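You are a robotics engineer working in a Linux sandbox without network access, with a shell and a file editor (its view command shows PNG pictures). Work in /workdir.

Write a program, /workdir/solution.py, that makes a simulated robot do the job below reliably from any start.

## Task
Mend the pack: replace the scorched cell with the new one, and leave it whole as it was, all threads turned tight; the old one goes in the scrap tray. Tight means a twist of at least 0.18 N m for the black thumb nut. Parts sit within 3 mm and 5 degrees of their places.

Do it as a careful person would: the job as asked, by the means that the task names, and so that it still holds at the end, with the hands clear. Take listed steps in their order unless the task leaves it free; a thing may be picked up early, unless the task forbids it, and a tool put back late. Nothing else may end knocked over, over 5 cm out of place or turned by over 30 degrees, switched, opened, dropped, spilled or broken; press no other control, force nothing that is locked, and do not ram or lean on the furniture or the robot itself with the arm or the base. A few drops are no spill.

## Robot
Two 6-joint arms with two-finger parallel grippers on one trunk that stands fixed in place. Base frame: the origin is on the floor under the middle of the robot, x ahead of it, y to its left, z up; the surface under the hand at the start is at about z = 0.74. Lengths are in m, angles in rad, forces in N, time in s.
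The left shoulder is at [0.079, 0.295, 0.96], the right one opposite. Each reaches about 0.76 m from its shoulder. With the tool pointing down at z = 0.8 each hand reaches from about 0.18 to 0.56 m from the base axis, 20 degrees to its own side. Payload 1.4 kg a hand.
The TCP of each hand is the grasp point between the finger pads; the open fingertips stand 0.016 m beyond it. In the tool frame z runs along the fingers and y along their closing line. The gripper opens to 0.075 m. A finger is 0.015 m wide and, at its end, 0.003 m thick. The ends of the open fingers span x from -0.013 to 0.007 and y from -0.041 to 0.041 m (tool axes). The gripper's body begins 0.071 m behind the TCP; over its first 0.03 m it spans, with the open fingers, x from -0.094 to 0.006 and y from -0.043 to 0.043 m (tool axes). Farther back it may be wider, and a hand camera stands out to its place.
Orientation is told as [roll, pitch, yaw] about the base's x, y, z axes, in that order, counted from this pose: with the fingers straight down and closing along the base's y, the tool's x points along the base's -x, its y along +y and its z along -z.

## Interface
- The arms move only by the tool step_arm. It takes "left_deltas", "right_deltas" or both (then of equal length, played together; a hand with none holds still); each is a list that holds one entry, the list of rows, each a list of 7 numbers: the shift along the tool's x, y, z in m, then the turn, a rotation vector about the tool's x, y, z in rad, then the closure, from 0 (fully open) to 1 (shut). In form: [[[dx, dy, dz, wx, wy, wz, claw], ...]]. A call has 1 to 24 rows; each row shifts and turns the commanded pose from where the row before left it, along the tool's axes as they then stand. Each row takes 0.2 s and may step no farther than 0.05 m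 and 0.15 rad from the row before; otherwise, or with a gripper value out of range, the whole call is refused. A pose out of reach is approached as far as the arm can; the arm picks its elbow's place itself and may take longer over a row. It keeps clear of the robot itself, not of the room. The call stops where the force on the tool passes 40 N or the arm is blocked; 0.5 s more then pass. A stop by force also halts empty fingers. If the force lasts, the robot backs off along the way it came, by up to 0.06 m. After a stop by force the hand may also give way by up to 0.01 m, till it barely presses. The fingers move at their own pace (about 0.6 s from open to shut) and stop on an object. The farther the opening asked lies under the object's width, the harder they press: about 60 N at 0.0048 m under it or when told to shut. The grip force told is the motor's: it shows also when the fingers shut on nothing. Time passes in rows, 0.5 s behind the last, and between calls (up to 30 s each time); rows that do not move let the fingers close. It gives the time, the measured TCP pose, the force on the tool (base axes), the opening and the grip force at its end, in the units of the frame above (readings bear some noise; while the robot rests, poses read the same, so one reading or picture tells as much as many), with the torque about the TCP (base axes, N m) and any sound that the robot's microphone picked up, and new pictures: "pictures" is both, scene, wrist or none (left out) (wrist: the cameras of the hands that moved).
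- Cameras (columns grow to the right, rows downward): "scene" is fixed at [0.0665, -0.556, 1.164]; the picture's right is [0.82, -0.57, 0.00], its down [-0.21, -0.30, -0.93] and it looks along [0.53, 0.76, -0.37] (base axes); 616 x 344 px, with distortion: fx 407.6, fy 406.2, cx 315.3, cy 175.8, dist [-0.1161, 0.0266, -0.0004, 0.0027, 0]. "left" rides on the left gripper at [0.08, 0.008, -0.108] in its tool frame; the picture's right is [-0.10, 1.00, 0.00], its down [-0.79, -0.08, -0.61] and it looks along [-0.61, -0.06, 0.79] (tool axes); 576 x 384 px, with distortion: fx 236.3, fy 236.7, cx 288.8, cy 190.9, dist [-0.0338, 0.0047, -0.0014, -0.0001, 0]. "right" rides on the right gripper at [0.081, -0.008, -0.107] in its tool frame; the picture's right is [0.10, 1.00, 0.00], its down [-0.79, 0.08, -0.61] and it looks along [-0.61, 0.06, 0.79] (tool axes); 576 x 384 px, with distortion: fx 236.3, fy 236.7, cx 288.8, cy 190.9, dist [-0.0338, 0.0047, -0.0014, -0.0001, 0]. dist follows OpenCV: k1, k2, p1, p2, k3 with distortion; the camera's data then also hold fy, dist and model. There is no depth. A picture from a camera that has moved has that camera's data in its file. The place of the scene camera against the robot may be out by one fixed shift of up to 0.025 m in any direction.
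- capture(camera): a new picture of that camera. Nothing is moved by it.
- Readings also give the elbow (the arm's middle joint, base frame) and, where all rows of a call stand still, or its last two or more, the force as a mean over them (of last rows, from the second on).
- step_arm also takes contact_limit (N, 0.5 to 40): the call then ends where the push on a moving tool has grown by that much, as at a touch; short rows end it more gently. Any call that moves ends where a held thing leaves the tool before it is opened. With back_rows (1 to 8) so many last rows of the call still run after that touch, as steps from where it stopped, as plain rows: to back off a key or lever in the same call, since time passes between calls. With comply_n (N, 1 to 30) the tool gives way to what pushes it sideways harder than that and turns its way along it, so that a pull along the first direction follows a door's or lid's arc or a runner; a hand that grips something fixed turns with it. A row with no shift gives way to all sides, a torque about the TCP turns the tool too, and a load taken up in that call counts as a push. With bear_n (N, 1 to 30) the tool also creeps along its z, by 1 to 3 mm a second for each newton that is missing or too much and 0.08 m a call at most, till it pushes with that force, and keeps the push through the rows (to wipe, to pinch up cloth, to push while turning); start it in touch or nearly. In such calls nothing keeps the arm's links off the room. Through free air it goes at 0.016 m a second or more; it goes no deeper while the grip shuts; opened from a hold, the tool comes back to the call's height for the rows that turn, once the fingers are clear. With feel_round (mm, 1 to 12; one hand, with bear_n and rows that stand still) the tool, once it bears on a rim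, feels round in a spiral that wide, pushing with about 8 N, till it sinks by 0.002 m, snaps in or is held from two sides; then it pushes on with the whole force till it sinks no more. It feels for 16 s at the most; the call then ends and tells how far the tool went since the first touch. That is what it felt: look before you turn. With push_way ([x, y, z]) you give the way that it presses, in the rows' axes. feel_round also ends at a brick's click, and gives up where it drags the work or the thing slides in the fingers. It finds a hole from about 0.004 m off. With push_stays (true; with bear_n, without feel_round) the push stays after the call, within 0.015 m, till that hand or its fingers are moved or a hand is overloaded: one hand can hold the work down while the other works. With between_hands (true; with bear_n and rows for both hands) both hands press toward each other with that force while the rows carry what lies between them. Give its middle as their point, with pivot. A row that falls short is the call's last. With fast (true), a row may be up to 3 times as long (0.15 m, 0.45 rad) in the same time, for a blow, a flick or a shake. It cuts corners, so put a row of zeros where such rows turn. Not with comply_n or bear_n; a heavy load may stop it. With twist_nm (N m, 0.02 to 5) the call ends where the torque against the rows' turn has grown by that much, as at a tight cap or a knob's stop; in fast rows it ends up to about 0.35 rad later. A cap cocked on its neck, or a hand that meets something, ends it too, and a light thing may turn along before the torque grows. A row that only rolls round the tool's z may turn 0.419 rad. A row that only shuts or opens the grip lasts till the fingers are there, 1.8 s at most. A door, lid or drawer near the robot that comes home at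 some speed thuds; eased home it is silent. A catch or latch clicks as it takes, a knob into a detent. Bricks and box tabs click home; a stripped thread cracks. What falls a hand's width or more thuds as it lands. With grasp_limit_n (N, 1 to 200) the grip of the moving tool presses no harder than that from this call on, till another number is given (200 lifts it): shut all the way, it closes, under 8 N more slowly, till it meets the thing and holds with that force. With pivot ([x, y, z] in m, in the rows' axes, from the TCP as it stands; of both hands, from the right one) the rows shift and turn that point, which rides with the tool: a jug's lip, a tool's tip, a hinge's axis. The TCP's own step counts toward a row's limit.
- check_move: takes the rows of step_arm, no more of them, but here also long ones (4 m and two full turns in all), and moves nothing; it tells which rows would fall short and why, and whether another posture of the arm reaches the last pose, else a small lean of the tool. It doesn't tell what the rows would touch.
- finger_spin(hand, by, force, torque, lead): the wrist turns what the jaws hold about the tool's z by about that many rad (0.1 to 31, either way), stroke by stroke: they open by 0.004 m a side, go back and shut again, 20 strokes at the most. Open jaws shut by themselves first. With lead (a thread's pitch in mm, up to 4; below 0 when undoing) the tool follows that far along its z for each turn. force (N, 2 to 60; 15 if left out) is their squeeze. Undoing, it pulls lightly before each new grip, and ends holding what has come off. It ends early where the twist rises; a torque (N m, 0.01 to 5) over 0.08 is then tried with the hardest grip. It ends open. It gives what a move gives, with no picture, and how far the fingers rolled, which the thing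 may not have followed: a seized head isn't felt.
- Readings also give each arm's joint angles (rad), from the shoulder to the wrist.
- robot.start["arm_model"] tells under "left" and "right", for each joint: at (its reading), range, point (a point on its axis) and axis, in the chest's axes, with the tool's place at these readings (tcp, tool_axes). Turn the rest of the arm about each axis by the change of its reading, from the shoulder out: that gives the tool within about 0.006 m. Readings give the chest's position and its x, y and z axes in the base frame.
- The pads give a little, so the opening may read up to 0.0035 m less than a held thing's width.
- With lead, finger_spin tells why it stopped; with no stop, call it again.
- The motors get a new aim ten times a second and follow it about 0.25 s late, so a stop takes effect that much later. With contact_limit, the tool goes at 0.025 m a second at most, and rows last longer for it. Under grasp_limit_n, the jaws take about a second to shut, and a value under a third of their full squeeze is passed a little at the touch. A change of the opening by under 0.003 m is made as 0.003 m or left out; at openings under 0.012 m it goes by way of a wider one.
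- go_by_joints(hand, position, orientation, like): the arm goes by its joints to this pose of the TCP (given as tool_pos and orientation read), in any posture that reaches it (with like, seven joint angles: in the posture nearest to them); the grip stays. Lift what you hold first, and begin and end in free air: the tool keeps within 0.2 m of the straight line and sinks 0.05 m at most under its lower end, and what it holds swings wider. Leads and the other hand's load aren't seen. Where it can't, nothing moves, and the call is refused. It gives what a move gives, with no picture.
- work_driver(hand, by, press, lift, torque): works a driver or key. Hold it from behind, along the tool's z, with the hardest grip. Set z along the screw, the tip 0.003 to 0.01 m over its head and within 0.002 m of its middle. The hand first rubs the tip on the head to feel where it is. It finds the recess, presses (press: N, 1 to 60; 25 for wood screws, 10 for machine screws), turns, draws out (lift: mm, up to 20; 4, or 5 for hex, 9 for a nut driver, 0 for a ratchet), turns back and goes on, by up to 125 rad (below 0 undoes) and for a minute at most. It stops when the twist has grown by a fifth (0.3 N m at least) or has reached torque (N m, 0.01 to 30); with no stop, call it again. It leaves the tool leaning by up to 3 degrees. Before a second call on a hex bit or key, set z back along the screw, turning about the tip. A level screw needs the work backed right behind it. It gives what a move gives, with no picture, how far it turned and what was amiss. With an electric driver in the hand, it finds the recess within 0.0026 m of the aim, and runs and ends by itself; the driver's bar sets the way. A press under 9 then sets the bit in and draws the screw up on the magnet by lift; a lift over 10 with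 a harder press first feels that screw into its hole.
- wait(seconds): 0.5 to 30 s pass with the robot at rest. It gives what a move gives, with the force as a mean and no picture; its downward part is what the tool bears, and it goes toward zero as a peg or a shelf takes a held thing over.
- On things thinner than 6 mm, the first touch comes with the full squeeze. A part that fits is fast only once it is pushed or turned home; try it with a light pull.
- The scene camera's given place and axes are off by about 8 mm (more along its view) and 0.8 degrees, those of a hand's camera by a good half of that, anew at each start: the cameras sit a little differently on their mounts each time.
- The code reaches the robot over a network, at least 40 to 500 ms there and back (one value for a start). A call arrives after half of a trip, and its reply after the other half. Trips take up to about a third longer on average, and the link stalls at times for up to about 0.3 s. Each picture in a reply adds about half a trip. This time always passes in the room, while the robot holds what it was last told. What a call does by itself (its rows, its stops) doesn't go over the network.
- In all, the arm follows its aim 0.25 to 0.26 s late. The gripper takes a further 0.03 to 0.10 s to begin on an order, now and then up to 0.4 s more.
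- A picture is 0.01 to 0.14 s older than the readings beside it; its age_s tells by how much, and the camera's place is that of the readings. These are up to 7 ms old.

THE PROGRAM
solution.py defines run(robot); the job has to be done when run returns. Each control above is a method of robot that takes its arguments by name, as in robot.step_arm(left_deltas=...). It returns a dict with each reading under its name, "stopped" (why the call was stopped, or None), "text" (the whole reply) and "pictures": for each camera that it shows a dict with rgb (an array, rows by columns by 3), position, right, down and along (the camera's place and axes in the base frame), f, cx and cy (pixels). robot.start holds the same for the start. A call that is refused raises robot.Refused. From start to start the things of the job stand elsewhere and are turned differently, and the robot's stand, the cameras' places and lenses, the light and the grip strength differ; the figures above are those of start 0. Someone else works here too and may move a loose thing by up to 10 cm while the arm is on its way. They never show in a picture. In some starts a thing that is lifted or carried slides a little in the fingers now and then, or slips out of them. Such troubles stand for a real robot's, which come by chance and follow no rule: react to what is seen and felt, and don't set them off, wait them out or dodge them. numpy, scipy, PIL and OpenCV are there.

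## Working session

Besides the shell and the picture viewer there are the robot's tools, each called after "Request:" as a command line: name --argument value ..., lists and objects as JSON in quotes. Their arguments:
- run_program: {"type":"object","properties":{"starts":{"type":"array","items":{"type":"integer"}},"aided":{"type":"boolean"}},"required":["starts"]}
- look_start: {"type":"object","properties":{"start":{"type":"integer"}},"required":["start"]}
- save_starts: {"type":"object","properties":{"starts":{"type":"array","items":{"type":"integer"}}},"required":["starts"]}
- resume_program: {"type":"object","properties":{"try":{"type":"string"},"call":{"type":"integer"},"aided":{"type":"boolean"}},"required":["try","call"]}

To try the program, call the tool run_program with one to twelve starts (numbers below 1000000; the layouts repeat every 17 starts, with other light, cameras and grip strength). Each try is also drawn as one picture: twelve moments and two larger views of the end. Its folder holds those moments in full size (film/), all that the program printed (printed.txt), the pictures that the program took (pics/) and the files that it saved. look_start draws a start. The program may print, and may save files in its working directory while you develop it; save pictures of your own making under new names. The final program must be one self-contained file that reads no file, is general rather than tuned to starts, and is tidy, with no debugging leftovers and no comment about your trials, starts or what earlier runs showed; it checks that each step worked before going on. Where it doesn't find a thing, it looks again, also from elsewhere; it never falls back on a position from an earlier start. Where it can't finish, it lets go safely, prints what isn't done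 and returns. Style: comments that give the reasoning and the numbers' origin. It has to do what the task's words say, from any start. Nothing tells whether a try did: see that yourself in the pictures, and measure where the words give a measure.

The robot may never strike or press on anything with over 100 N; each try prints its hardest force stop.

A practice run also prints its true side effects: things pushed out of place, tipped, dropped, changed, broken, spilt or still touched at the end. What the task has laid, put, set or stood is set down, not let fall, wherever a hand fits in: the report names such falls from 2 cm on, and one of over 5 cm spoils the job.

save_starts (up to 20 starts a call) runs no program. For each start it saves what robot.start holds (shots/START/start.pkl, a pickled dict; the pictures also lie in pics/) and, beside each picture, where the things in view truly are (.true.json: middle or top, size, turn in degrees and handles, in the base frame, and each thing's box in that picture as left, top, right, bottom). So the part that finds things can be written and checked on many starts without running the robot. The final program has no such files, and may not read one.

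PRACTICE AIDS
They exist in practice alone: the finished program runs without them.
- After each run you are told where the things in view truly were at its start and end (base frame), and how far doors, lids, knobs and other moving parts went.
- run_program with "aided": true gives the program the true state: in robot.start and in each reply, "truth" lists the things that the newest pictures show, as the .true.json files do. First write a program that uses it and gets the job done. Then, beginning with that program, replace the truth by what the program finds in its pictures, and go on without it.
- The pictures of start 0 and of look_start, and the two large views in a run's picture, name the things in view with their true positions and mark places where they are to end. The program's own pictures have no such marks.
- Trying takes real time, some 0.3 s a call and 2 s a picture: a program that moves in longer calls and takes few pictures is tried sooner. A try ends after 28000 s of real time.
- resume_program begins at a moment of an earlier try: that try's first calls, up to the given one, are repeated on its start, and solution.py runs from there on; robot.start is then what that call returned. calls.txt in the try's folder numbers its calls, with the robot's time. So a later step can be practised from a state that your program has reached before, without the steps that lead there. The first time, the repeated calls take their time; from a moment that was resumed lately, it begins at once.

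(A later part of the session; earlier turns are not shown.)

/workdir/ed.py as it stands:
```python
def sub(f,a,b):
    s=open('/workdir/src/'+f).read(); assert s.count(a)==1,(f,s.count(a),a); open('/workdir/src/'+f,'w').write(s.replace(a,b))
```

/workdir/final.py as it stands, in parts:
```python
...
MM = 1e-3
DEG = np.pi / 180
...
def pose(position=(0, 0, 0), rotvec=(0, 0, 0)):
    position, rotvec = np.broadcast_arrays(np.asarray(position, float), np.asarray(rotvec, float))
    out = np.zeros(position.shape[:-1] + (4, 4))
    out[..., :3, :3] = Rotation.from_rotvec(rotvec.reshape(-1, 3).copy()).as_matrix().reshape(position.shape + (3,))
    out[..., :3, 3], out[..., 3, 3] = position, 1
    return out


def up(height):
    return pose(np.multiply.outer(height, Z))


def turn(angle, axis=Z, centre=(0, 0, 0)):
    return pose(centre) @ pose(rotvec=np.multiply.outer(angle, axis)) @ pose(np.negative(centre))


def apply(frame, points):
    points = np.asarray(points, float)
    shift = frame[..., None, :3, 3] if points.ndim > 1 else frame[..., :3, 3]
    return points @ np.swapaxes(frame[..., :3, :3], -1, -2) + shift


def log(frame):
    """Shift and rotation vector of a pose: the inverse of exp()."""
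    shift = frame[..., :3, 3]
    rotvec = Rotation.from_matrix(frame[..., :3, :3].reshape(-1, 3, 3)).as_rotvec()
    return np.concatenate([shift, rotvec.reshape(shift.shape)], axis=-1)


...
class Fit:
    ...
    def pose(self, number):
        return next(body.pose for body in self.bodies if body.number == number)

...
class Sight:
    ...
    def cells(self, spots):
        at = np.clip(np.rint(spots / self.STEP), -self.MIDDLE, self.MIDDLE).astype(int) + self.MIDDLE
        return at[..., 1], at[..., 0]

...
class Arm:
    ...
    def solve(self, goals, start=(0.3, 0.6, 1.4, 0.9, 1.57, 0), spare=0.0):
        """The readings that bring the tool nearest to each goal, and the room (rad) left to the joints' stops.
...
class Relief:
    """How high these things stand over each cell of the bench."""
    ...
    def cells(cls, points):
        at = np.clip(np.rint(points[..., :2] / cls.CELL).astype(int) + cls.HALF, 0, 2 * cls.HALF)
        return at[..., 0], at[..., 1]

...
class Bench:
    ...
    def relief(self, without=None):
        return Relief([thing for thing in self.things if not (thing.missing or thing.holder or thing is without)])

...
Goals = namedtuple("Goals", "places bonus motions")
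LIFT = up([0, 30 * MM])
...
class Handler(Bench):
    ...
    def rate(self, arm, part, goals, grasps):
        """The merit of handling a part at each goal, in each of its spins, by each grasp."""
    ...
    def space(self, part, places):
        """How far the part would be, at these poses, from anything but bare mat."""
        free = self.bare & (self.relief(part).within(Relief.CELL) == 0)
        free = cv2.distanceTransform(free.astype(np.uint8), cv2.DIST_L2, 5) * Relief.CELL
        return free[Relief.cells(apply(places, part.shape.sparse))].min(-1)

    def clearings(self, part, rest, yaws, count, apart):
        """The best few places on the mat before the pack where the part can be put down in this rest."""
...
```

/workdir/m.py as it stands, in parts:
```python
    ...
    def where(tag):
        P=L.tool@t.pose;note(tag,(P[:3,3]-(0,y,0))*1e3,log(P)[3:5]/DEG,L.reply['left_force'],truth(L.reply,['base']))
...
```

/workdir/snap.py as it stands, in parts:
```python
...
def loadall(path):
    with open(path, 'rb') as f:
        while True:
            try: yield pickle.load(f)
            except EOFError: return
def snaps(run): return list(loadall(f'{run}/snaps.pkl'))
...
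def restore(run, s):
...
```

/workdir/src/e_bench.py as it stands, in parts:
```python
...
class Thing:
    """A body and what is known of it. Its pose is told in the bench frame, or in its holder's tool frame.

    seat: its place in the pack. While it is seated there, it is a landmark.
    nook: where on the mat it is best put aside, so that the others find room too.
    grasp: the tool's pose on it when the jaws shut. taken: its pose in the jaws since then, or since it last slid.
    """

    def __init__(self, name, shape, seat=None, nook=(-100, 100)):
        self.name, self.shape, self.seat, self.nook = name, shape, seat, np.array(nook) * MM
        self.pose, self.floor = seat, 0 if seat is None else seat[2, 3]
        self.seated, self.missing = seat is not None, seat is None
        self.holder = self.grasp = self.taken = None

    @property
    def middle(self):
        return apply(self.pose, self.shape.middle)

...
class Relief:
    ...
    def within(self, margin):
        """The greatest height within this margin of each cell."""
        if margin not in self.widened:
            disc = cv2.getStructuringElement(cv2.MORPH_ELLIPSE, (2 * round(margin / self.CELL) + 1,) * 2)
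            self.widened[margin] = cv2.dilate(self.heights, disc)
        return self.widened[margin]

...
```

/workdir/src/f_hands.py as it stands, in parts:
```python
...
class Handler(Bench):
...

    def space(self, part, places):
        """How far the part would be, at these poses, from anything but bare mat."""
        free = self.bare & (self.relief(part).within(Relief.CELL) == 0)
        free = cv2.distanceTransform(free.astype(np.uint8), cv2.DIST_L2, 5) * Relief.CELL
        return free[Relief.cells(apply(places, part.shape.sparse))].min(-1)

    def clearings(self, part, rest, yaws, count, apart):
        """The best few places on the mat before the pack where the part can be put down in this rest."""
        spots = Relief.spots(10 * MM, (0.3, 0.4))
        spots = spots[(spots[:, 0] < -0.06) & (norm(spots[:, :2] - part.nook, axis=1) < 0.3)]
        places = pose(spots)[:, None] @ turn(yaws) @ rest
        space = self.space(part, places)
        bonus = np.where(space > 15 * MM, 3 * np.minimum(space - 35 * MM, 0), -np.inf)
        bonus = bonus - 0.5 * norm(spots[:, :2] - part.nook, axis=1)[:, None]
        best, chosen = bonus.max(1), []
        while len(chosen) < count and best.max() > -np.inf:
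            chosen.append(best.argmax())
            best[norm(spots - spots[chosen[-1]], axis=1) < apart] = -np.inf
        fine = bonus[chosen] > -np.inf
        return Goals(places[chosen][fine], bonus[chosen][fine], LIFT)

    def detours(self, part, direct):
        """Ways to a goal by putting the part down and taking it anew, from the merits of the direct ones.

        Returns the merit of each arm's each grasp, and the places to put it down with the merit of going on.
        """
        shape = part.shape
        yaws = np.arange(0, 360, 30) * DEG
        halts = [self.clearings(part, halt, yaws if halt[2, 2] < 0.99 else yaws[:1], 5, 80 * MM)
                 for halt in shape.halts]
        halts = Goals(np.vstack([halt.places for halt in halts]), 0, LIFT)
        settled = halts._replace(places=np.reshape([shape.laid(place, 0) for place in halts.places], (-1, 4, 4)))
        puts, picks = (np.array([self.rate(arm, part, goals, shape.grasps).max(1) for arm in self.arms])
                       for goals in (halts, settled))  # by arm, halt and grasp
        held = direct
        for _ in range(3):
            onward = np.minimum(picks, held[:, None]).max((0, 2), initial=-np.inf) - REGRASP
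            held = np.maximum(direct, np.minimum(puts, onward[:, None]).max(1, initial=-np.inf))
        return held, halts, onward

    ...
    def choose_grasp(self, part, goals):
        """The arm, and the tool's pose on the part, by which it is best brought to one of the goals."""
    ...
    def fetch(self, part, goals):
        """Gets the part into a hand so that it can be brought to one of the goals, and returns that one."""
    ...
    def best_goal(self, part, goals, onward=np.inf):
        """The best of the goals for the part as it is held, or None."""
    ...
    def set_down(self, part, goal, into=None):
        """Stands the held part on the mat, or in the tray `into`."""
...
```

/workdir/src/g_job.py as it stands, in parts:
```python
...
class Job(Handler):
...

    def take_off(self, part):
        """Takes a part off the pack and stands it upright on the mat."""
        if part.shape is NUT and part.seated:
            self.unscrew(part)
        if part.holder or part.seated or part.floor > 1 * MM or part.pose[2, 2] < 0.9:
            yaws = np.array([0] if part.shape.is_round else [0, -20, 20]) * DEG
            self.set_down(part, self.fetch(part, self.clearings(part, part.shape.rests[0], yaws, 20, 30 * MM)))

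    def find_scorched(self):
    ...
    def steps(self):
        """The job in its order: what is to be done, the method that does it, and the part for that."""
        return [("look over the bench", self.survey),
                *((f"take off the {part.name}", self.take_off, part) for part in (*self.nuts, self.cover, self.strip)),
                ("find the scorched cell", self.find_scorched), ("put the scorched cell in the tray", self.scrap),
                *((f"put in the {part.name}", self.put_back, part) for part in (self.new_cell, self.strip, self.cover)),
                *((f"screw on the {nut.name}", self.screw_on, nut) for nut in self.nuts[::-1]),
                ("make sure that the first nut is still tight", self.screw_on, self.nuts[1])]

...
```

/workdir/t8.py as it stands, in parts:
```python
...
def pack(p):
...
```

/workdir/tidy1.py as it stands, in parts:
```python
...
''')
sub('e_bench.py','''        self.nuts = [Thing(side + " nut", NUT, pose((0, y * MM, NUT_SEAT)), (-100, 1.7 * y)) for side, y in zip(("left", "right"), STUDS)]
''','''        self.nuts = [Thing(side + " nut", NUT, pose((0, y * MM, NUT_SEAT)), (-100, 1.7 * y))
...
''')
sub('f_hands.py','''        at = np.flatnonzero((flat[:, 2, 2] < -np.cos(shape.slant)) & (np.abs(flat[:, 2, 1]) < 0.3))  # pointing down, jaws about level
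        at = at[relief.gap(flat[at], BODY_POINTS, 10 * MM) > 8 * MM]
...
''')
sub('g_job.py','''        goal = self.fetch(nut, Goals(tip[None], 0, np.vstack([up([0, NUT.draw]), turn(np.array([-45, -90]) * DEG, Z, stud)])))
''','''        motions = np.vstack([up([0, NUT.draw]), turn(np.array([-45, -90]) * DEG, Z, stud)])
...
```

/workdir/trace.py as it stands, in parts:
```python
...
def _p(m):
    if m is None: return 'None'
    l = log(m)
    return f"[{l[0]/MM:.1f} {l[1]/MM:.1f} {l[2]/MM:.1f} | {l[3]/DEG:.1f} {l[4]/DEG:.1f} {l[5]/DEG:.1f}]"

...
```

```bash
cd /workdir; grep -v " fit \| \. " runs/028_start211/note.txt | sed 's/  */ /g; s/\[ /[/g' | cut -c1-170 | awk '/persist\(take off the cover/{f=1} f' | head -50; echo ----; grep "spot " runs/028_start211/note.txt | cut -c1-120 | tail -12; cat snap.py | head -40
```

```text
 617.2 c247 persist(take off the cover, take_off, cover)
 617.2 c247 fetch(cover, Goals(37))
 617.2 c247 choose_grasp(cover, Goals(37))
 617.2 c247 -> (left, <0.0 0.0 13.0 yaw -90 tilt 25 roll 0>)
 617.2 c247 pick(cover, <0.0 0.0 13.0 yaw -90 tilt 25 roll 0>)
 622.4 c250 look#41 left <-1.7 2.6 115.4 yaw -90 tilt 25 roll 0> cover True [0.3 0.0 70.9 | 0.1 0.1 -0.1]
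 624.2 c252 look#42 left <-1.0 1.2 113.7 yaw -90 tilt 25 roll -0> cover True [0.3 -0.0 70.7 | 0.1 0.0 -0.1]
 627.0 c255 look#43 left <0.3 -0.9 85.5 yaw -90 tilt 25 roll 0> cover True [0.3 -0.1 70.8 | -0.0 -0.0 -0.1]
 636.1 c264 look#44 left <0.1 -0.0 116.4 yaw -90 tilt 25 roll -0> HELD [-0.1 0.4 104.2 | -0.1 -0.0 -0.1] slid [-0.2 -0.1 0.3 | -0.0 -0.0 -0.1]
 636.1 c264 best_goal(cover, Goals(37))
 636.1 c264 -> [-190.0 -90.0 0.0 | 0.0 0.0 0.0]
 636.1 c264 -> [-190.0 -90.0 0.0 | 0.0 0.0 0.0]
 636.1 c264 set_down(cover, [-190.0 -90.0 0.0 | 0.0 0.0 0.0])
 639.8 c266 look#45 left <-191.0 -88.9 88.3 yaw -91 tilt 25 roll -0> HELD [-191.2 -88.4 76.1 | 0.1 0.0 -0.7] slid [-0.2 -0.1 0.3 | -0.0 -0.0 -0.1]
 642.3 c268 look#46 left <-190.6 -90.6 42.4 yaw -90 tilt 25 roll -0> HELD [-190.8 -90.2 30.3 | -0.3 0.0 -0.2] slid [-0.2 -0.2 0.3 | -0.0 -0.0 -0.1]
 643.7 c269 lower([-190.0 -90.0 0.0 | 0.0 0.0 0.0], array(11,))
 649.9 c277 -> False
 649.9 c277 let_go(0.0000)
 652.0 c279 look#47 left <-190.3 -93.1 12.7 yaw -90 tilt 26 roll -0> cover True [-190.5 -93.8 0.5 | -0.0 0.1 0.1]
 652.0 c279 -> None cpu 2.6
 652.0 c279 persist(take off the contact strip, take_off, contact strip)
 652.0 c279 fetch(contact strip, Goals(22))
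 652.0 c279 choose_grasp(contact strip, Goals(22))
 652.0 c279 detours(contact strip, array(2, 14))
 652.0 c279 -> (array(2, 14), Goals(3), array(3,))
 657.4 c281 look#48 left <-1.0 1.8 97.4 yaw -0 tilt 25 roll 0> contact strip True [1.0 -0.0 77.3 | 0.0 1.3 0.2]
 657.4 c281 !! choose_grasp: Mishap no grasp brings the contact strip to its place
 657.4 c281 !! fetch: Mishap no grasp brings the contact strip to its place
 658.6 c282 fetch(contact strip, Goals(22))
 658.6 c282 choose_grasp(contact strip, Goals(22))
 658.6 c282 detours(contact strip, array(2, 14))
 658.6 c282 -> (array(2, 14), Goals(3), array(3,))
 660.6 c284 look#49 left <-0.3 -0.5 99.3 yaw -0 tilt 25 roll -0> contact strip True [1.2 -0.0 77.2 | 0.0 1.6 0.2]
 660.6 c284 !! choose_grasp: Mishap no grasp brings the contact strip to its place
 660.6 c284 !! fetch: Mishap no grasp brings the contact strip to its place
 661.7 c285 fetch(contact strip, Goals(22))
 661.7 c285 choose_grasp(contact strip, Goals(22))
 661.7 c285 detours(contact strip, array(2, 14))
 661.7 c285 -> (array(2, 14), Goals(3), array(3,))
 663.8 c287 look#50 left <1.0 0.2 98.9 yaw 0 tilt 25 roll -0> contact strip True [1.2 0.0 77.3 | -0.0 1.7 0.1]
 663.8 c287 !! choose_grasp: Mishap no grasp brings the contact strip to its place
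 663.8 c287 !! fetch: Mishap no grasp brings the contact strip to its place
 664.9 c288 fetch(contact strip, Goals(22))
 664.9 c288 choose_grasp(contact strip, Goals(22))
 664.9 c288 detours(contact strip, array(2, 14))
 664.9 c288 -> (array(2, 14), Goals(3), array(3,))
 667.0 c290 look#51 left <1.1 0.4 98.8 yaw 0 tilt 25 roll -0> contact strip True [1.4 -0.0 77.2 | 0.0 1.8 0.1]
 667.0 c290 !! choose_grasp: Mishap no grasp brings the contact strip to its place
 667.0 c290 !! fetch: Mishap no grasp brings the contact strip to its place
 668.2 c291 fetch(contact strip, Goals(22))
----
  47.5 c26     spot scrap tray 0.52 [0.7 -271.7 -0.8 | -0.4 0.2 -0.3] cpu 1.0
  47.5 c26     spot scrap tray 0.52 [0.7 -271.7 -0.8 | -0.4 0.2 -0.3] cpu 0.4
  47.5 c26     spot scrap tray 0.52 [0.7 -271.7 -0.8 | -0.4 0.2 -0.3] cpu 0.5
  47.5 c26     spot scrap tray 0.52 [0.7 -271.7 -0.8 | -0.4 0.2 -0.3] cpu 1.0
  47.5 c26     spot new cell 0.59 [-117.7 1.4 -0.2 | -0.3 -0.2 10.2] cpu 1.4
  47.5 c26     spot new cell 0.59 [-117.7 1.4 -0.2 | -0.3 -0.2 10.2] cpu 1.7
  47.5 c26     spot new cell 0.59 [-117.7 1.4 -0.2 | -0.3 -0.2 10.2] cpu 3.5
  47.5 c26     spot new cell 0.59 [-117.7 1.4 -0.2 | -0.3 -0.2 10.2] cpu 1.4
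  47.5 c26     spot new cell 0.62 [-117.5 2.1 -0.3 | 0.0 -0.3 10.2] cpu 1.3
  47.5 c26     spot new cell 0.62 [-117.5 2.1 -0.3 | 0.0 -0.3 10.2] cpu 1.4
  47.5 c26     spot new cell 0.62 [-117.5 2.1 -0.3 | 0.0 -0.3 10.2] cpu 1.8
  47.5 c26     spot new cell 0.62 [-117.5 2.1 -0.3 | 0.0 -0.3 10.2] cpu 1.4
"""Loads the snapshots of a run, for trying the vision offline."""
import pickle, json, sys, os, time, glob, types, numpy as np
exec(compile(open('/workdir/final.py').read() + open('/workdir/trace.py').read(), '/workdir/solution.py', 'exec'))
_T['out'] = open(os.devnull, 'w')
def loadall(path):
    with open(path, 'rb') as f:
        while True:
            try: yield pickle.load(f)
            except EOFError: return
def snaps(run): return list(loadall(f'{run}/snaps.pkl'))
_jobs = {}
def restore(run, s):
    if run not in _jobs:
        start = next(loadall(f'{run}/tape.pkl'))
        _jobs[run] = Job(types.SimpleNamespace(start=start))
        _jobs[run].all = list(_jobs[run].things)
    job, st = _jobs[run], s['state']
    _T['job'] = job
    job.things = [t for t in job.all if len(st['things']) == len(job.all) or t is not job.cells[1]]
    byname = {a.name: a for a in job.arms}
    for t, d in zip(job.things, st['things']):
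        vars(t).update(d); t.shape = _SH[d['shape']]; t.holder = byname.get(d['holder'])
    for a, d in zip(job.arms, st['arms']):
        vars(a).update({k: (v.copy() if isinstance(v, np.ndarray) else v) for k, v in d.items()}); a.held = None if d['held'] is None else job.things[d['held']]
    job.arm = byname[st['arm']]
    job.bare = np.unpackbits(st['bare'])[:job.bare.size].reshape(job.bare.shape).astype(bool)
    if 'picture' in s:
        pic = Picture({**s['picture'], 'rgb': cv2.imdecode(s['picture']['rgb'], 1)})
        job.arm.picture = lambda: pic
        return job, pic
    return job, None
def relook(run, s):
    job, pic = restore(run, s); a = s['args']
    r = job.look(None if a['thing'] is None else job.things[a['thing']], a['shift'], a['angle'])
    return job, pic, r
def draw(pic, view, bodies, k=2, colour=(255, 0, 255), im=None):
    if im is None: im = cv2.resize(pic.data['rgb'], None, fx=k, fy=k, interpolation=cv2.INTER_CUBIC)
    o = Outline(pic, in_camera([b._replace(number=0) if b.number is None and b.solids is not MAT and b.solids is not PALM else b for b in bodies], view), 2.5)
    if len(o.spots):
        off, sc = o.matches(2)
```

View /workdir/runs/028_start211/film.png

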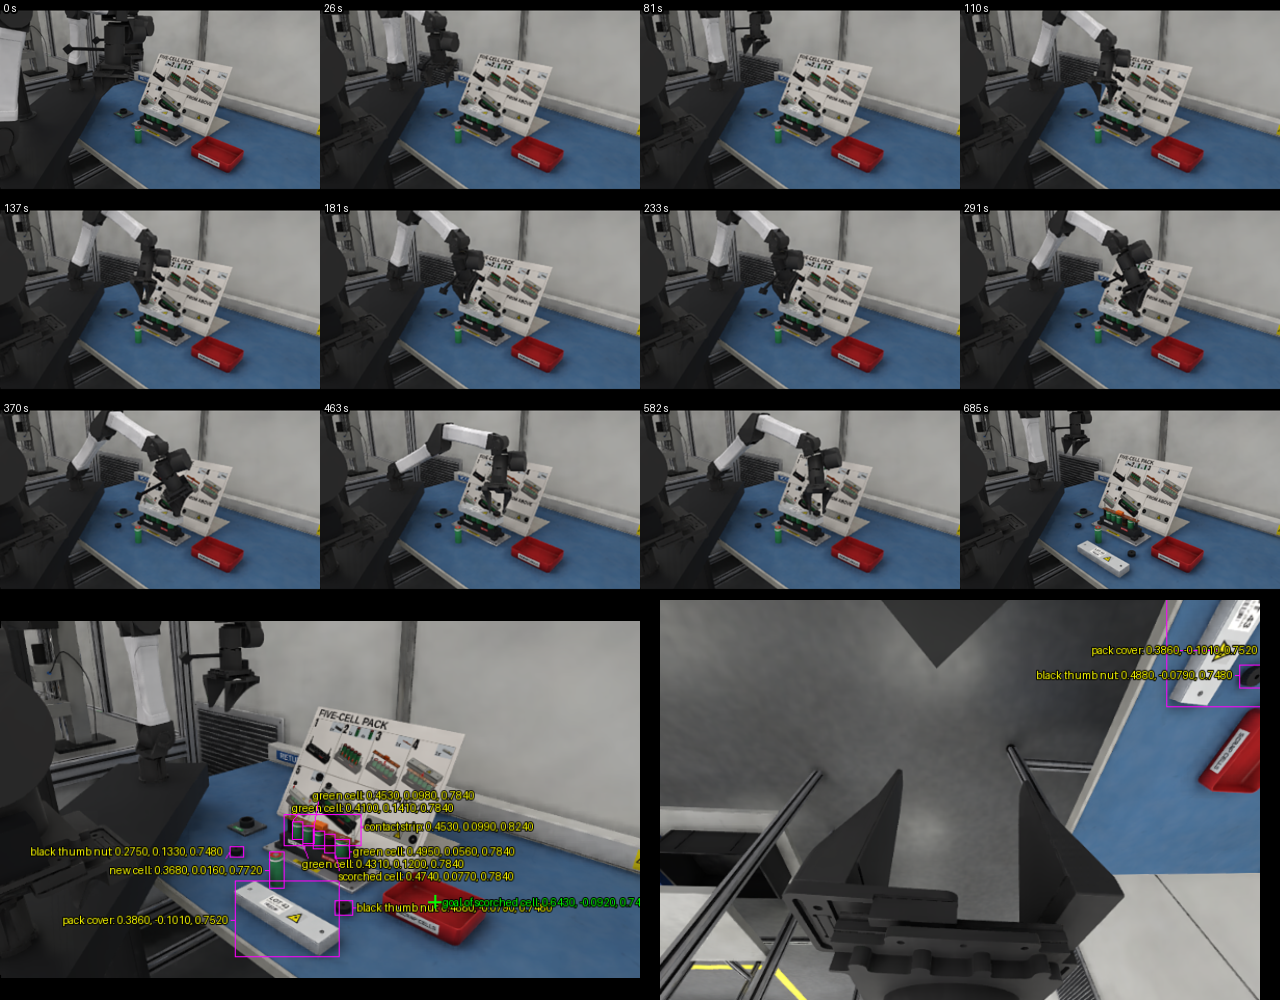

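```bash
cd /workdir; export OMP_NUM_THREADS=1 OPENBLAS_NUM_THREADS=1; cat > t28.py <<'E'
from snap import *
from snap import _p,_hand
run='runs/028_start211'; S=snaps(run)
job,pic=restore(run,S[48])
part=job.strip
g=job.clearings(part, part.shape.rests[0], np.array([0,-20,20])*DEG, 20, 30*MM)
for arm in job.arms:
    m=job.rate(arm,part,g,part.shape.grasps).max((1,2))
    print(arm.name, [(_p(p), round(float(x),2)) for p,x in zip(g.places,m) if x>-9])
print([_p(p) for p in g.places])
here=Goals(part.pose[None],0,up([0,part.shape.draw]))
for arm in job.arms: print(arm.name, np.round(job.rate(arm,part,here,part.shape.grasps).ravel(),2))
im=np.zeros(job.bare.shape+(3,),np.uint8); im[job.bare]=(80,110,150)
h=job.relief().heights; im[h>0]=(200,200,200)
# all feasible
spots=Relief.spots(10*MM,(0.3,0.4)); yaws=np.arange(-90,90,15)*DEG
places=pose(spots)[:,None]@turn(yaws)@part.shape.rests[0]
sp=job.space(part,places); ok=sp>15*MM
P=places[ok]; print(len(P))
im=cv2.resize(im,None,fx=2,fy=2,interpolation=0)
for arm,c in zip(job.arms,((255,0,0),(0,255,0))):
    pick=job.rate(arm,part,here,part.shape.grasps).max((0,1))
    m=np.minimum(job.rate(arm,part,Goals(P,0,LIFT),part.shape.grasps).max(1),pick).max(1)
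    print(arm.name,(m>-9).sum(),[_p(p) for p in P[np.argsort(-m)[:5]]])
    for p in P[m>-9]:
        a,b=(np.array(Relief.cells(apply(p,Y*y)))[::-1]*2 for y in (-.095,.095)); cv2.line(im,tuple(map(int,a)),tuple(map(int,b)),c)
im=im[::-1,::-1][200:760,100:860]
cv2.imwrite('v/a.png',im[...,::-1])
E
python3 t28.py
```

```text
left []
right [('[-150.0 -290.0 0.0 | 0.0 0.0 -20.0]', 0.06), ('[-110.0 -290.0 0.0 | 0.0 0.0 0.0]', 0.06), ('[-110.0 -290.0 0.0 | 0.0 0.0 20.0]', 0.03)]
['[-160.0 140.0 0.0 | 0.0 0.0 0.0]', '[-160.0 140.0 0.0 | 0.0 0.0 -20.0]', '[-160.0 140.0 0.0 | 0.0 0.0 20.0]', '[-190.0 140.0 0.0 | 0.0 0.0 0.0]', '[-190.0 140.0 0.0 | 0.0 0.0 -20.0]', '[-190.0 140.0 0.0 | 0.0 0.0 20.0]', '[-160.0 170.0 0.0 | 0.0 0.0 0.0]', '[-160.0 170.0 0.0 | 0.0 0.0 -20.0]', '[-160.0 170.0 0.0 | 0.0 0.0 20.0]', '[-150.0 200.0 0.0 | 0.0 0.0 0.0]', '[-150.0 200.0 0.0 | 0.0 0.0 -20.0]', '[-220.0 140.0 0.0 | 0.0 0.0 0.0]', '[-190.0 170.0 0.0 | 0.0 0.0 0.0]', '[-190.0 170.0 0.0 | 0.0 0.0 -20.0]', '[-190.0 170.0 0.0 | 0.0 0.0 20.0]', '[-180.0 200.0 0.0 | 0.0 0.0 -20.0]', '[-150.0 -290.0 0.0 | 0.0 0.0 -20.0]', '[-120.0 230.0 0.0 | 0.0 0.0 -20.0]', '[-110.0 -290.0 0.0 | 0.0 0.0 0.0]', '[-110.0 -290.0 0.0 | 0.0 0.0 20.0]', '[-170.0 230.0 0.0 | 0.0 0.0 -20.0]', '[-70.0 280.0 0.0 | 0.0 0.0 -20.0]']
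left [ 0.2  0.2  0.2  0.2  0.2  0.2  0.2 -inf -inf -inf -inf -inf -inf -inf]
right [-inf -inf -inf -inf -inf -inf -inf -inf -inf -inf -inf -inf -inf -inf]
2821
left 32 ['[150.0 380.0 0.0 | 0.0 0.0 -15.0]', '[70.0 260.0 0.0 | 0.0 0.0 0.0]', '[100.0 320.0 0.0 | 0.0 0.0 -15.0]', '[70.0 250.0 0.0 | 0.0 0.0 0.0]', '[70.0 270.0 0.0 | 0.0 0.0 0.0]']
right 0 ['[-230.0 -400.0 0.0 | 0.0 0.0 0.0]', '[-210.0 -400.0 0.0 | 0.0 0.0 -15.0]', '[-210.0 -400.0 0.0 | 0.0 0.0 15.0]', '[-200.0 -400.0 0.0 | 0.0 0.0 -15.0]', '[-200.0 -400.0 0.0 | 0.0 0.0 15.0]']
```

View /workdir/v/a.png

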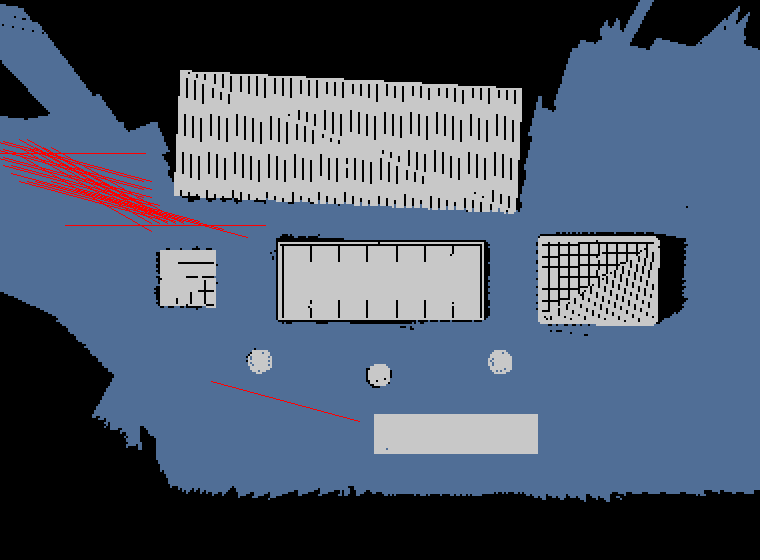

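```bash
cd /workdir; cat t27.py; sed -n 1,200p fake.py
```

```text
"""planner check on all layouts"""
from fake import *
from fake import _p,_T,_s,_hand
_T['out']=open(os.devnull,'w')
leaflets = pickle.load(open('/workdir/leaflets.pkl', 'rb'))
for start in map(int,sys.argv[1:]):
    f=Fake(start,leaflet=leaflets.get(start%17)); job=Job(f); _T['job']=job
    for a,b in zip(job.arms,f.w.arms): a.bench=f.bench; a.error=b.error
    for t,w in zip(job.things,f.w.things): t.pose=w.pose; t.missing=False
    job.bare[:]=True; job.travel=lambda *a,**k:None; job.watch=lambda *a:None
    out=[_s(job.plan_strokes(n))[8:-1] for n in job.nuts]
    def test(part,goals):
        try:
            arm,g=job.choose_grasp(part,goals); h=part.pose@g
            d=job.rate(arm,part,goals,g[None]).max()
            return f"{arm.name[0]} y{np.arctan2(-h[0,1],h[1,1])/DEG:.0f} t{np.arccos(-h[2,2])/DEG:.0f} r{float(arm.solve(h)[1]):.2f}/{d:.2f}"
        except Mishap as e: return 'NONE'
    for n in job.nuts:
        n.seated=False; n.pose=pose(np.r_[n.nook,0]); stud=n.seat[:3,3]; tip=up(NUT_FREE - NUT_SEAT) @ n.seat
        out.append('nut '+test(n,Goals(tip[None], 0, np.vstack([up([0, NUT.draw]), turn(np.array([-45, -90]) * DEG, Z, stud)])))); n.missing=True
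    for p in (job.cover,job.strip):
        out.append(p.name[:5]+' '+test(p,job.clearings(p,p.shape.rests[0],np.array([0,-20,20])*DEG,20,30*MM))); p.missing=True
    c=job.cells[1]; spots = np.array([(x, y, 4) for x in (-20, 0, 20) for y in (-40, -20, 0, 20, 40)]) * MM
    out.append('old '+test(c,Goals(pose(apply(job.tray.pose,spots)),0,up([0,45*MM])))); c.missing=True
    out.append('new '+test(job.new_cell,Goals(c.seat[None],0,up([0,68*MM]))))
    print(start,' | '.join(out),flush=True)
"""Kinematic stand-in for the robot, with pictures ray-cast from the program's own shapes."""
import pickle, json, sys, os, time, numpy as np
src = open('/workdir/final.py').read() + open('/workdir/trace.py').read()
exec(compile(src, '/workdir/solution.py', 'exec'))
def truth(start):
    out = {}
    for c in ('scene', 'left', 'right'):
        for t in json.load(open(f'/workdir/shots/{start}/pics/000_{c}.true.json'))['things']:
            out.setdefault(t['name'], t)
    return out
NEW = {0:(.076,.211),1:(-.04,.166),2:(.089,.087),3:(.059,.187),4:(-.095,.208),5:(.095,.09),6:(-.022,.173),7:(-.118,.002),8:(-.094,.313),9:(.077,.164),10:(.091,-.05),11:(.077,.2),12:(.087,.176),13:(-.059,.2),14:(-.114,.054),15:(-.134,.127),16:(-.069,.153)}
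class Fake:
    class Refused(Exception): pass
    def __init__(self, start, seed=0, leaflet=None, slip=0.0, mover=0.0):
        self.rng = np.random.default_rng(seed); self.slip, self.mover = slip, mover
        self.start = pickle.load(open(f'/workdir/shots/{start}/start.pkl', 'rb'))
        for p in self.start['pictures'].values(): p['dist'] = np.zeros(5)
        t = truth(start); b = t['five-cell pack base']
        self.bench = pose(b['centre'][:2] + [0.74], np.radians(b['yaw'] + 90) * Z)
        w = self.w = Bench(self)
        w.cells[1].shape = SCORCHED_CELL; w.cells[1].name = 'old'
        w.tray.pose = pose((0, -0.27, 0)); w.scenery[1].pose = pose((0, 0.24, 0))
        w.scenery[0].pose = leaflet if leaflet is not None else pose((0.17, 0, 0))
        c = pose(NEW[start % 17] + (0,))
        if start % 17 in (5, 16):
            c = c @ turn(np.radians({5: 91, 16: 41}[start % 17])) @ up(0.013) @ turn(np.pi / 2, X) @ up(-0.0325)
        w.new_cell.pose = c
        for a in w.arms:
            a.bench = self.bench
            a.error = self.rng.standard_normal(30) * ERROR_SIZE * 0.6; a.error[FRAME] = 0; a.error[PLAY] = 0
            a.truemount = a.mount @ exp(self.rng.standard_normal(6) * np.r_[[0.002] * 3, [0.003] * 3])
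        for n in w.nuts: n.thread = True
        self.clock, self.torque, self.events = 0.0, 0.0, []
    def ik(self, a, goal, q):
        for _ in range(12):
            tool, p, ax = a.chain(q)
            J = a.jacobian(tool, p, ax); e = log(inv(tool) @ goal)
            if np.abs(e).max() < 1e-6: break
            q = np.clip(q + np.linalg.solve(J.T @ J + 1e-6 * np.eye(6), J.T @ e), a.low - np.eye(6)[2] * .3 - 0.05, a.high + 0.05)
        return q
    def support(self, t, place):
        """least height of the lowest point"""
        pts = apply(place, t.shape.sparse); low = pts[:, 2].min(); mid = apply(place, t.shape.middle)
        if abs(mid[0]) < 0.03 and abs(mid[1]) < 0.11 and place[2, 2] > 0.9:
            seat = t.seat if t.seat is not None else self.w.cells[1].seat
            if t.shape is NUT: seat = pose((0, np.sign(mid[1]) * 0.087, NUT_FREE))
            off = norm((apply(place, t.shape.keys) - apply(seat, t.shape.keys))[:, :2], axis=1).max()
            s = seat[2, 3] + (t.shape.entry if off > 1.5 * MM and low > seat[2, 3] + t.shape.entry - 1.5 * MM and not getattr(t, 'inside', False) else 0)
            t.inside = s == seat[2, 3] and low < s + t.shape.entry - 0.5 * MM
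            return s - low, seat
        q = apply(inv(self.w.tray.pose), mid)
        return (0.004 if abs(q[0]) < .05 and abs(q[1]) < .07 else 0) - low, None
    def release(self, a, t):
        gap, seat = self.support(t, t.pose)
        if gap < -0.004: self.events.append(f'{t.name} fell {-gap * 1000:.0f}')
        if seat is not None and t.inside or t.shape is NUT and seat is not None and gap > -0.001:
            t.pose = seat if t.shape is not NUT else pose(seat[:3, 3]); t.thread = t.shape is NUT
        elif seat is not None:
            t.pose = t.shape.laid(pose((-0.07, 0, 0)) @ t.pose, 0)
        else:
            t.pose = t.shape.laid(t.pose, apply(t.pose, t.shape.sparse)[:, 2].min() + gap)
        a.held = None
    def step_arm(self, left_deltas=None, right_deltas=None, pictures=None, twist_nm=None, grasp_limit_n=None, **k):
        a = self.w.arms[0 if left_deltas else 1]
        rows = np.array((left_deltas or right_deltas)[0]); stopped = None
        assert len(rows) <= 24 and norm(rows[:, :3], axis=1).max() <= 0.05 and norm(rows[:, 3:6], axis=1).max() <= 0.15, rows
        self.clock += 0.2 * len(rows) + 0.75
        relief = Relief([t for t in self.w.things if t is not a.held])
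        for row in rows:
            before = a.tool
            a.aim = a.aim @ exp(row[:6])
            a.joints = self.ik(a, a.aim, a.joints)
            want = (1 - row[6]) * OPEN
            t = a.held
            if t is not None and want > t.shape.width:
                if not getattr(t, 'thread', False): self.release(a, t)
                a.held = t = None
            if t is None:
                near = sorted([t for t in self.w.things if isinstance(t.shape, Part) and norm((q := apply(inv(t.pose) @ a.tool, GRIP))[:2]) < 0.008 and 0 < q[2] < t.shape.grip + 0.008], key=lambda t: -t.shape.width)
                if near and want < near[0].shape.width <= a.width + 1e-6:
                    t = a.held = near[0]; a.width = t.shape.width
                    rel = inv(a.tool) @ t.pose
                    m = apply(rel, apply(inv(rel), GRIP) * Z); t.rel = pose(-m * Y) @ turn(np.arcsin(rel[1, 2]), unit(np.cross(Y, rel[:3, 2])), m) @ rel; t.inside = t.pose[2, 3] > 0.01; t.over = 0
                else: a.width = want
            self.torque = 0
            if t is not None and getattr(t, 'thread', False):
                t.over += log(a.tool @ inv(before))[5]
                h = t.pose[2, 3] + t.over / TURN * PITCH
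                t.pose[2, 3] = max(h, NUT_SEAT); t.over = min(h - NUT_SEAT, 0) / PITCH * TURN
                self.torque = min(-t.over * 0.6, 0.56); t.tight = self.torque
                if twist_nm and self.torque > twist_nm: stopped = 'twist'; break
                if h > NUT_FREE: t.thread = False; t.inside = True
            elif t is not None:
                gap = self.support(t, a.tool @ t.rel)[0]
                if gap > 0: a.joints = self.ik(a, up(gap) @ a.aim, a.joints)
                t.pose = a.tool @ t.rel
                if gap < -0.03 and self.rng.random() < self.slip:
                    if self.rng.random() < 0.5:
                        t.rel = pose((self.rng.normal() * 0.002, 0, 0.002)) @ turn(self.rng.normal() * 0.08, Y, GRIP) @ t.rel; self.events.append(f'{t.name} slid')
                    else:
                        self.events.append(f'{t.name} slipped'); self.release(a, t); a.width = 0
                        if t.shape.is_round: t.pose = t.shape.laid(pose(t.pose[:3, 3]) @ turn(self.rng.random() * 6) @ turn(self.rng.choice([1.5, 3.1]) if t.shape is NUT else 1.5, X), 0)
                        stopped = 'the held thing left the tool'; break
            if a.held is None and abs(row[:3]).max() > 0.02 and self.rng.random() < self.mover:
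                loose = [t for t in self.w.things if isinstance(t.shape, Part) and t.pose[2, 3] < 0.02 and abs(t.pose[0, 3]) > 0.03 and apply(a.tool, GRIP)[2] > 0.09]
                if loose:
                    t = loose[self.rng.integers(len(loose))]
                    new = pose(np.r_[self.rng.uniform(-0.07, 0.07, 2), 0]) @ t.pose
                    if Relief([o for o in self.w.things if o is not t]).gap(new[None], t.shape.sparse, 0.015)[0] > -0.001:
                        t.pose = new; self.events.append(f'{t.name} moved')
            others = Relief([t for t in self.w.things if t is not a.held]) if False else relief
            g = min(others.gap(a.tool[None], BODY_POINTS, 0.001)[0], 1)
            if g < 0: self.events.append(f'body hit {g * 1000:.0f} at {_hand(a.tool)}')
        if stopped: a.aim = a.chain(a.joints)[0]
        r = dict(stopped=stopped, text='', clock=self.clock, pictures={})
        for b in self.w.arms:
            read = b.chain(b.joints)[0]; n = b.name
            r.update({n + '_tool_pos': read[:3, 3], n + '_orientation': Rotation.from_matrix((read @ DOWN)[:3, :3]).as_euler('xyz'), n + '_grip_width': b.width,
                      n + '_joint angles': np.insert(b.joints, 2, 0).round(3), n + '_force': [0., 0., 0.], n + '_torque': [0, 0, round(self.torque, 2)]})
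        if pictures: r['pictures'][a.name] = self.render(a)
        return r
    def render(self, a):
        d = dict(self.start['pictures'][a.name])
        u, v = np.meshgrid(np.arange(576), np.arange(384))
        rays = np.stack([(u - d['cx']) / d['f'], (v - d['cy']) / d['fy'], np.ones(u.shape)], -1).reshape(-1, 3)
        frame = inv(a.truemount)
        bodies = [Body(t.shape.solids, t.pose, False, None) for t in self.w.things] + [Body(MAT, pose(), False, None)]
        bodies += [Body(FINGERS[s], frame @ pose(s * a.width / 2 * Y), True, None) for s in (-1, 1)] + [Body(PALM, frame, True, None)]
        rgb = first_hits(in_camera(bodies, inv(a.tool @ a.truemount)), rays)[1].reshape(384, 576, 3)
        rgb[rgb < 0] = 50
        rgb = cv2.GaussianBlur((rgb / 128) ** 1.9, (0, 0), 0.8) ** (1 / 1.9) * 128 + self.rng.normal(0, 2, rgb.shape)
        cam = a.chain(a.joints)[0] @ a.mount
        d.update(rgb=np.clip(rgb, 0, 255).astype(np.uint8), position=cam[:3, 3], right=cam[:3, 0], down=cam[:3, 1], along=cam[:3, 2])
        return d
if __name__ == '__main__':
    start = int(sys.argv[1]); opts = eval('dict(' + ' '.join(sys.argv[2:]) + ')')
    leaflets = pickle.load(open('/workdir/leaflets.pkl', 'rb')) if os.path.exists('/workdir/leaflets.pkl') else {}
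    os.makedirs(f'/workdir/fk/{start}', exist_ok=True); os.chdir(f'/workdir/fk/{start}')
    f = Fake(start, leaflet=leaflets.get(start % 17), **opts); t0 = time.time()
    run(f)
    print('start', start, 'clock', round(f.clock), 'real', round(time.time() - t0), 'pictures', _T['n'], f.events[:12])
    print([(t.name, _p(t.pose), round(getattr(t, 'tight', 0), 2)) for t in f.w.things if t.shape is NUT or t.name in ('old', 'new cell', 'cover', 'contact strip')])
```

```bash
cd /workdir; export OMP_NUM_THREADS=1 OPENBLAS_NUM_THREADS=1; python3 - <<'E'
from ed import sub
sub('e_bench.py','''    nook: where on the mat it is best put aside, so that the others find room too.
''','''    nook: where on the mat it is best put aside. berth: the place there that the others leave to it, if any.
''')
sub('e_bench.py','''        self.holder = self.grasp = self.taken = None
''','''        self.holder = self.grasp = self.taken = self.berth = None
''')
sub('f_hands.py','''    def space(self, part, places):
        """How far the part would be, at these poses, from anything but bare mat."""
        free = self.bare & (self.relief(part).within(Relief.CELL) == 0)
''','''    def space(self, part, places, booked=()):
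        """How far the part would be, at these poses, from anything but bare mat and from the berths of `booked`."""
        free = self.bare & (self.relief(part).within(Relief.CELL) == 0)
        for other in booked:
            free[Relief.cells(apply(other.berth, other.shape.points))] = False
''')
sub('f_hands.py','''        """The best few places on the mat before the pack where the part can be put down in this rest."""
        spots = Relief.spots(10 * MM, (0.3, 0.4))
        spots = spots[(spots[:, 0] < -0.06) & (norm(spots[:, :2] - part.nook, axis=1) < 0.3)]
        places = pose(spots)[:, None] @ turn(yaws) @ rest
        space = self.space(part, places)
        bonus = np.where(space > 15 * MM, 3 * np.minimum(space - 35 * MM, 0), -np.inf)
        bonus = bonus - 0.5 * norm(spots[:, :2] - part.nook, axis=1)[:, None]
''','''        """The best places on the mat where the part can be put down in this rest."""
        spots = Relief.spots(10 * MM, (0.3, 0.4))
        places = pose(spots)[:, None] @ turn(yaws) @ rest
        booked = [other for other in self.things if other.seated and other.berth is not None and other is not part]
        # An open finger stands 15 mm off the part; 35 mm also allow for a neighbour's finger and for things that roll.
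        bonus = 4 * np.minimum(self.space(part, places, booked) - 35 * MM, 0)
        bonus[self.space(part, places) <= 15 * MM] = -np.inf
        # Beside and behind the pack the leaflet is in the way of hand and sight, so the mat before it comes first.
        bonus -= (0.5 * norm(spots[:, :2] - part.nook, axis=1) + 0.3 * (spots[:, 0] > -65 * MM))[:, None]
''')
sub('f_hands.py','''    def detours(self, part, direct):''','''    def berths(self, part):
        """Where a part can be stood once it is off the pack. Few places suit a long one, so all are weighed."""
        if part.shape.is_round:
            return self.clearings(part, part.shape.rests[0], np.zeros(1), 20, 30 * MM)
        return self.clearings(part, part.shape.rests[0], np.arange(-30, 31, 15) * DEG, 1000, 14 * MM)

    def detours(self, part, direct):''')
sub('g_job.py','''    def take_off(self, part):''','''    def book_berths(self):
        """Keeps the long parts' best places free for them: those within reach of a hand that reaches the pack."""
        for part in (self.strip, self.cover):
            goals, grasps = self.berths(part), part.shape.grasps
            merits = [np.where(arm.solve(part.seat @ grasps)[1] > 0.1, self.rate(arm, part, goals, grasps), -np.inf)
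                      for arm in self.arms]
            if len(goals.places):
                part.berth = goals.places[np.max(merits, axis=(0, 2, 3)).argmax()]

    def take_off(self, part):''')
sub('g_job.py','''            yaws = np.array([0] if part.shape.is_round else [0, -20, 20]) * DEG
            self.set_down(part, self.fetch(part, self.clearings(part, part.shape.rests[0], yaws, 20, 30 * MM)))
''','''            self.set_down(part, self.fetch(part, self.berths(part)))
''')
sub('g_job.py','''        return [("look over the bench", self.survey),
''','''        return [("look over the bench", self.survey), ("find room for the parts", self.book_berths),
''')
E
sh mk.sh; cat > t29.py <<'E'
"""parking plan from the state after the survey of real runs"""
from snap import *
from snap import _p,_hand
for r in sys.argv[1:]:
    run=glob.glob(f'runs/{r}*')[0]
    s=next(s for s in loadall(f'{run}/snaps.pkl') if 'reach_nut' in s['chain'])
    job,pic=restore(run,s); job.travel=lambda *a,**k:None; job.watch=lambda *a:None
    for t in job.things: t.berth=None
    t0=time.time(); job.book_berths(); t1=time.time()-t0
    out=[f"new {job.new_cell.middle[:2]/MM}"]
    for p in (*job.nuts,job.cover,job.strip):
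        goals=job.berths(p)
        try:
            arm,g=job.choose_grasp(p,goals); job.arm=arm
            keep=p.pose; p.pose=inv(g); goal=job.best_goal(p,goals); m=job.rate(arm,p,Goals(goal[None],0,LIFT),g[None]).max()
            p.pose=goal; p.seated=False
            l=log(goal); out.append(f"{p.name[:5]} {arm.name[0]} ({l[0]/MM:.0f} {l[1]/MM:.0f} {l[5]/DEG:.0f}) m{m:.2f} s{job.space(p,goal)/MM:.0f}")
        except Exception as e: out.append(p.name+' NONE '+str(e)[:30])
    print(r,' | '.join(out),f'{t1:.0f}s {time.time()-t0:.0f}s',flush=True)
E
python3 t29.py 028_start211 027_start41 028_start204 028_start209 028_start220 028_start208 027_start32 023_start31
```

```text
028_start211 new [-117.7    2. ] | left  r (-100 120 45) m0.24 s30 | right r (-90 -80 15) m0.27 s22 | cover l (-160 -190 30) m0.24 s30 | conta l (-140 -90 30) m0.26 s24 5s 14s
027_start41 new [-117.6    1. ] | left  r (-100 120 45) m0.24 s28 | right r (-100 -80 30) m0.28 s32 | cover l (-170 -180 30) m0.24 s22 | conta l (-140 -110 30) m0.26 s23 5s 13s
028_start204 new [ 75.6 210.5] | left  l (-100 150 -15) m0.28 s38 | right l (-100 -160 0) m0.27 s41 | cover l (-180 0 0) m0.23 s56 | conta l (-100 0 0) m0.23 s35 11s 23s
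028_start209 new [95.8 89.5] | left  l (-100 150 -15) m0.28 s38 | right l (-100 -160 15) m0.28 s42 | cover l (-180 0 0) m0.23 s56 | conta l (-100 0 0) m0.23 s35 12s 24s
028_start220 new [-69.6 153.7] | left  l (-140 210 45) m0.27 s36 | right l (-100 -160 15) m0.28 s42 | cover l (-180 0 0) m0.22 s57 | conta l (-100 0 0) m0.25 s35 12s 23s
028_start208 new [-95.7 209.3] | left  l (-110 140 0) m0.28 s40 | right l (-100 -160 0) m0.27 s41 | cover l (-180 0 0) m0.25 s42 | conta l (-100 -10 0) m0.25 s35 10s 20s
027_start32 new [-135.5  127.3] | left  l (-140 240 0) m0.28 s36 | right l (-170 -250 15) m0.28 s40 | cover l (-160 -120 30) m0.26 s31 | conta l (-150 10 30) m0.25 s35 8s 17s
023_start31 new [-113.7   54.2] | left  l (-100 160 -15) m0.28 s40 | right l (-90 -180 15) m0.28 s25 | cover l (-160 -200 30) m0.26 s30 | conta l (-160 -50 30) m0.26 s36 9s 20s
```

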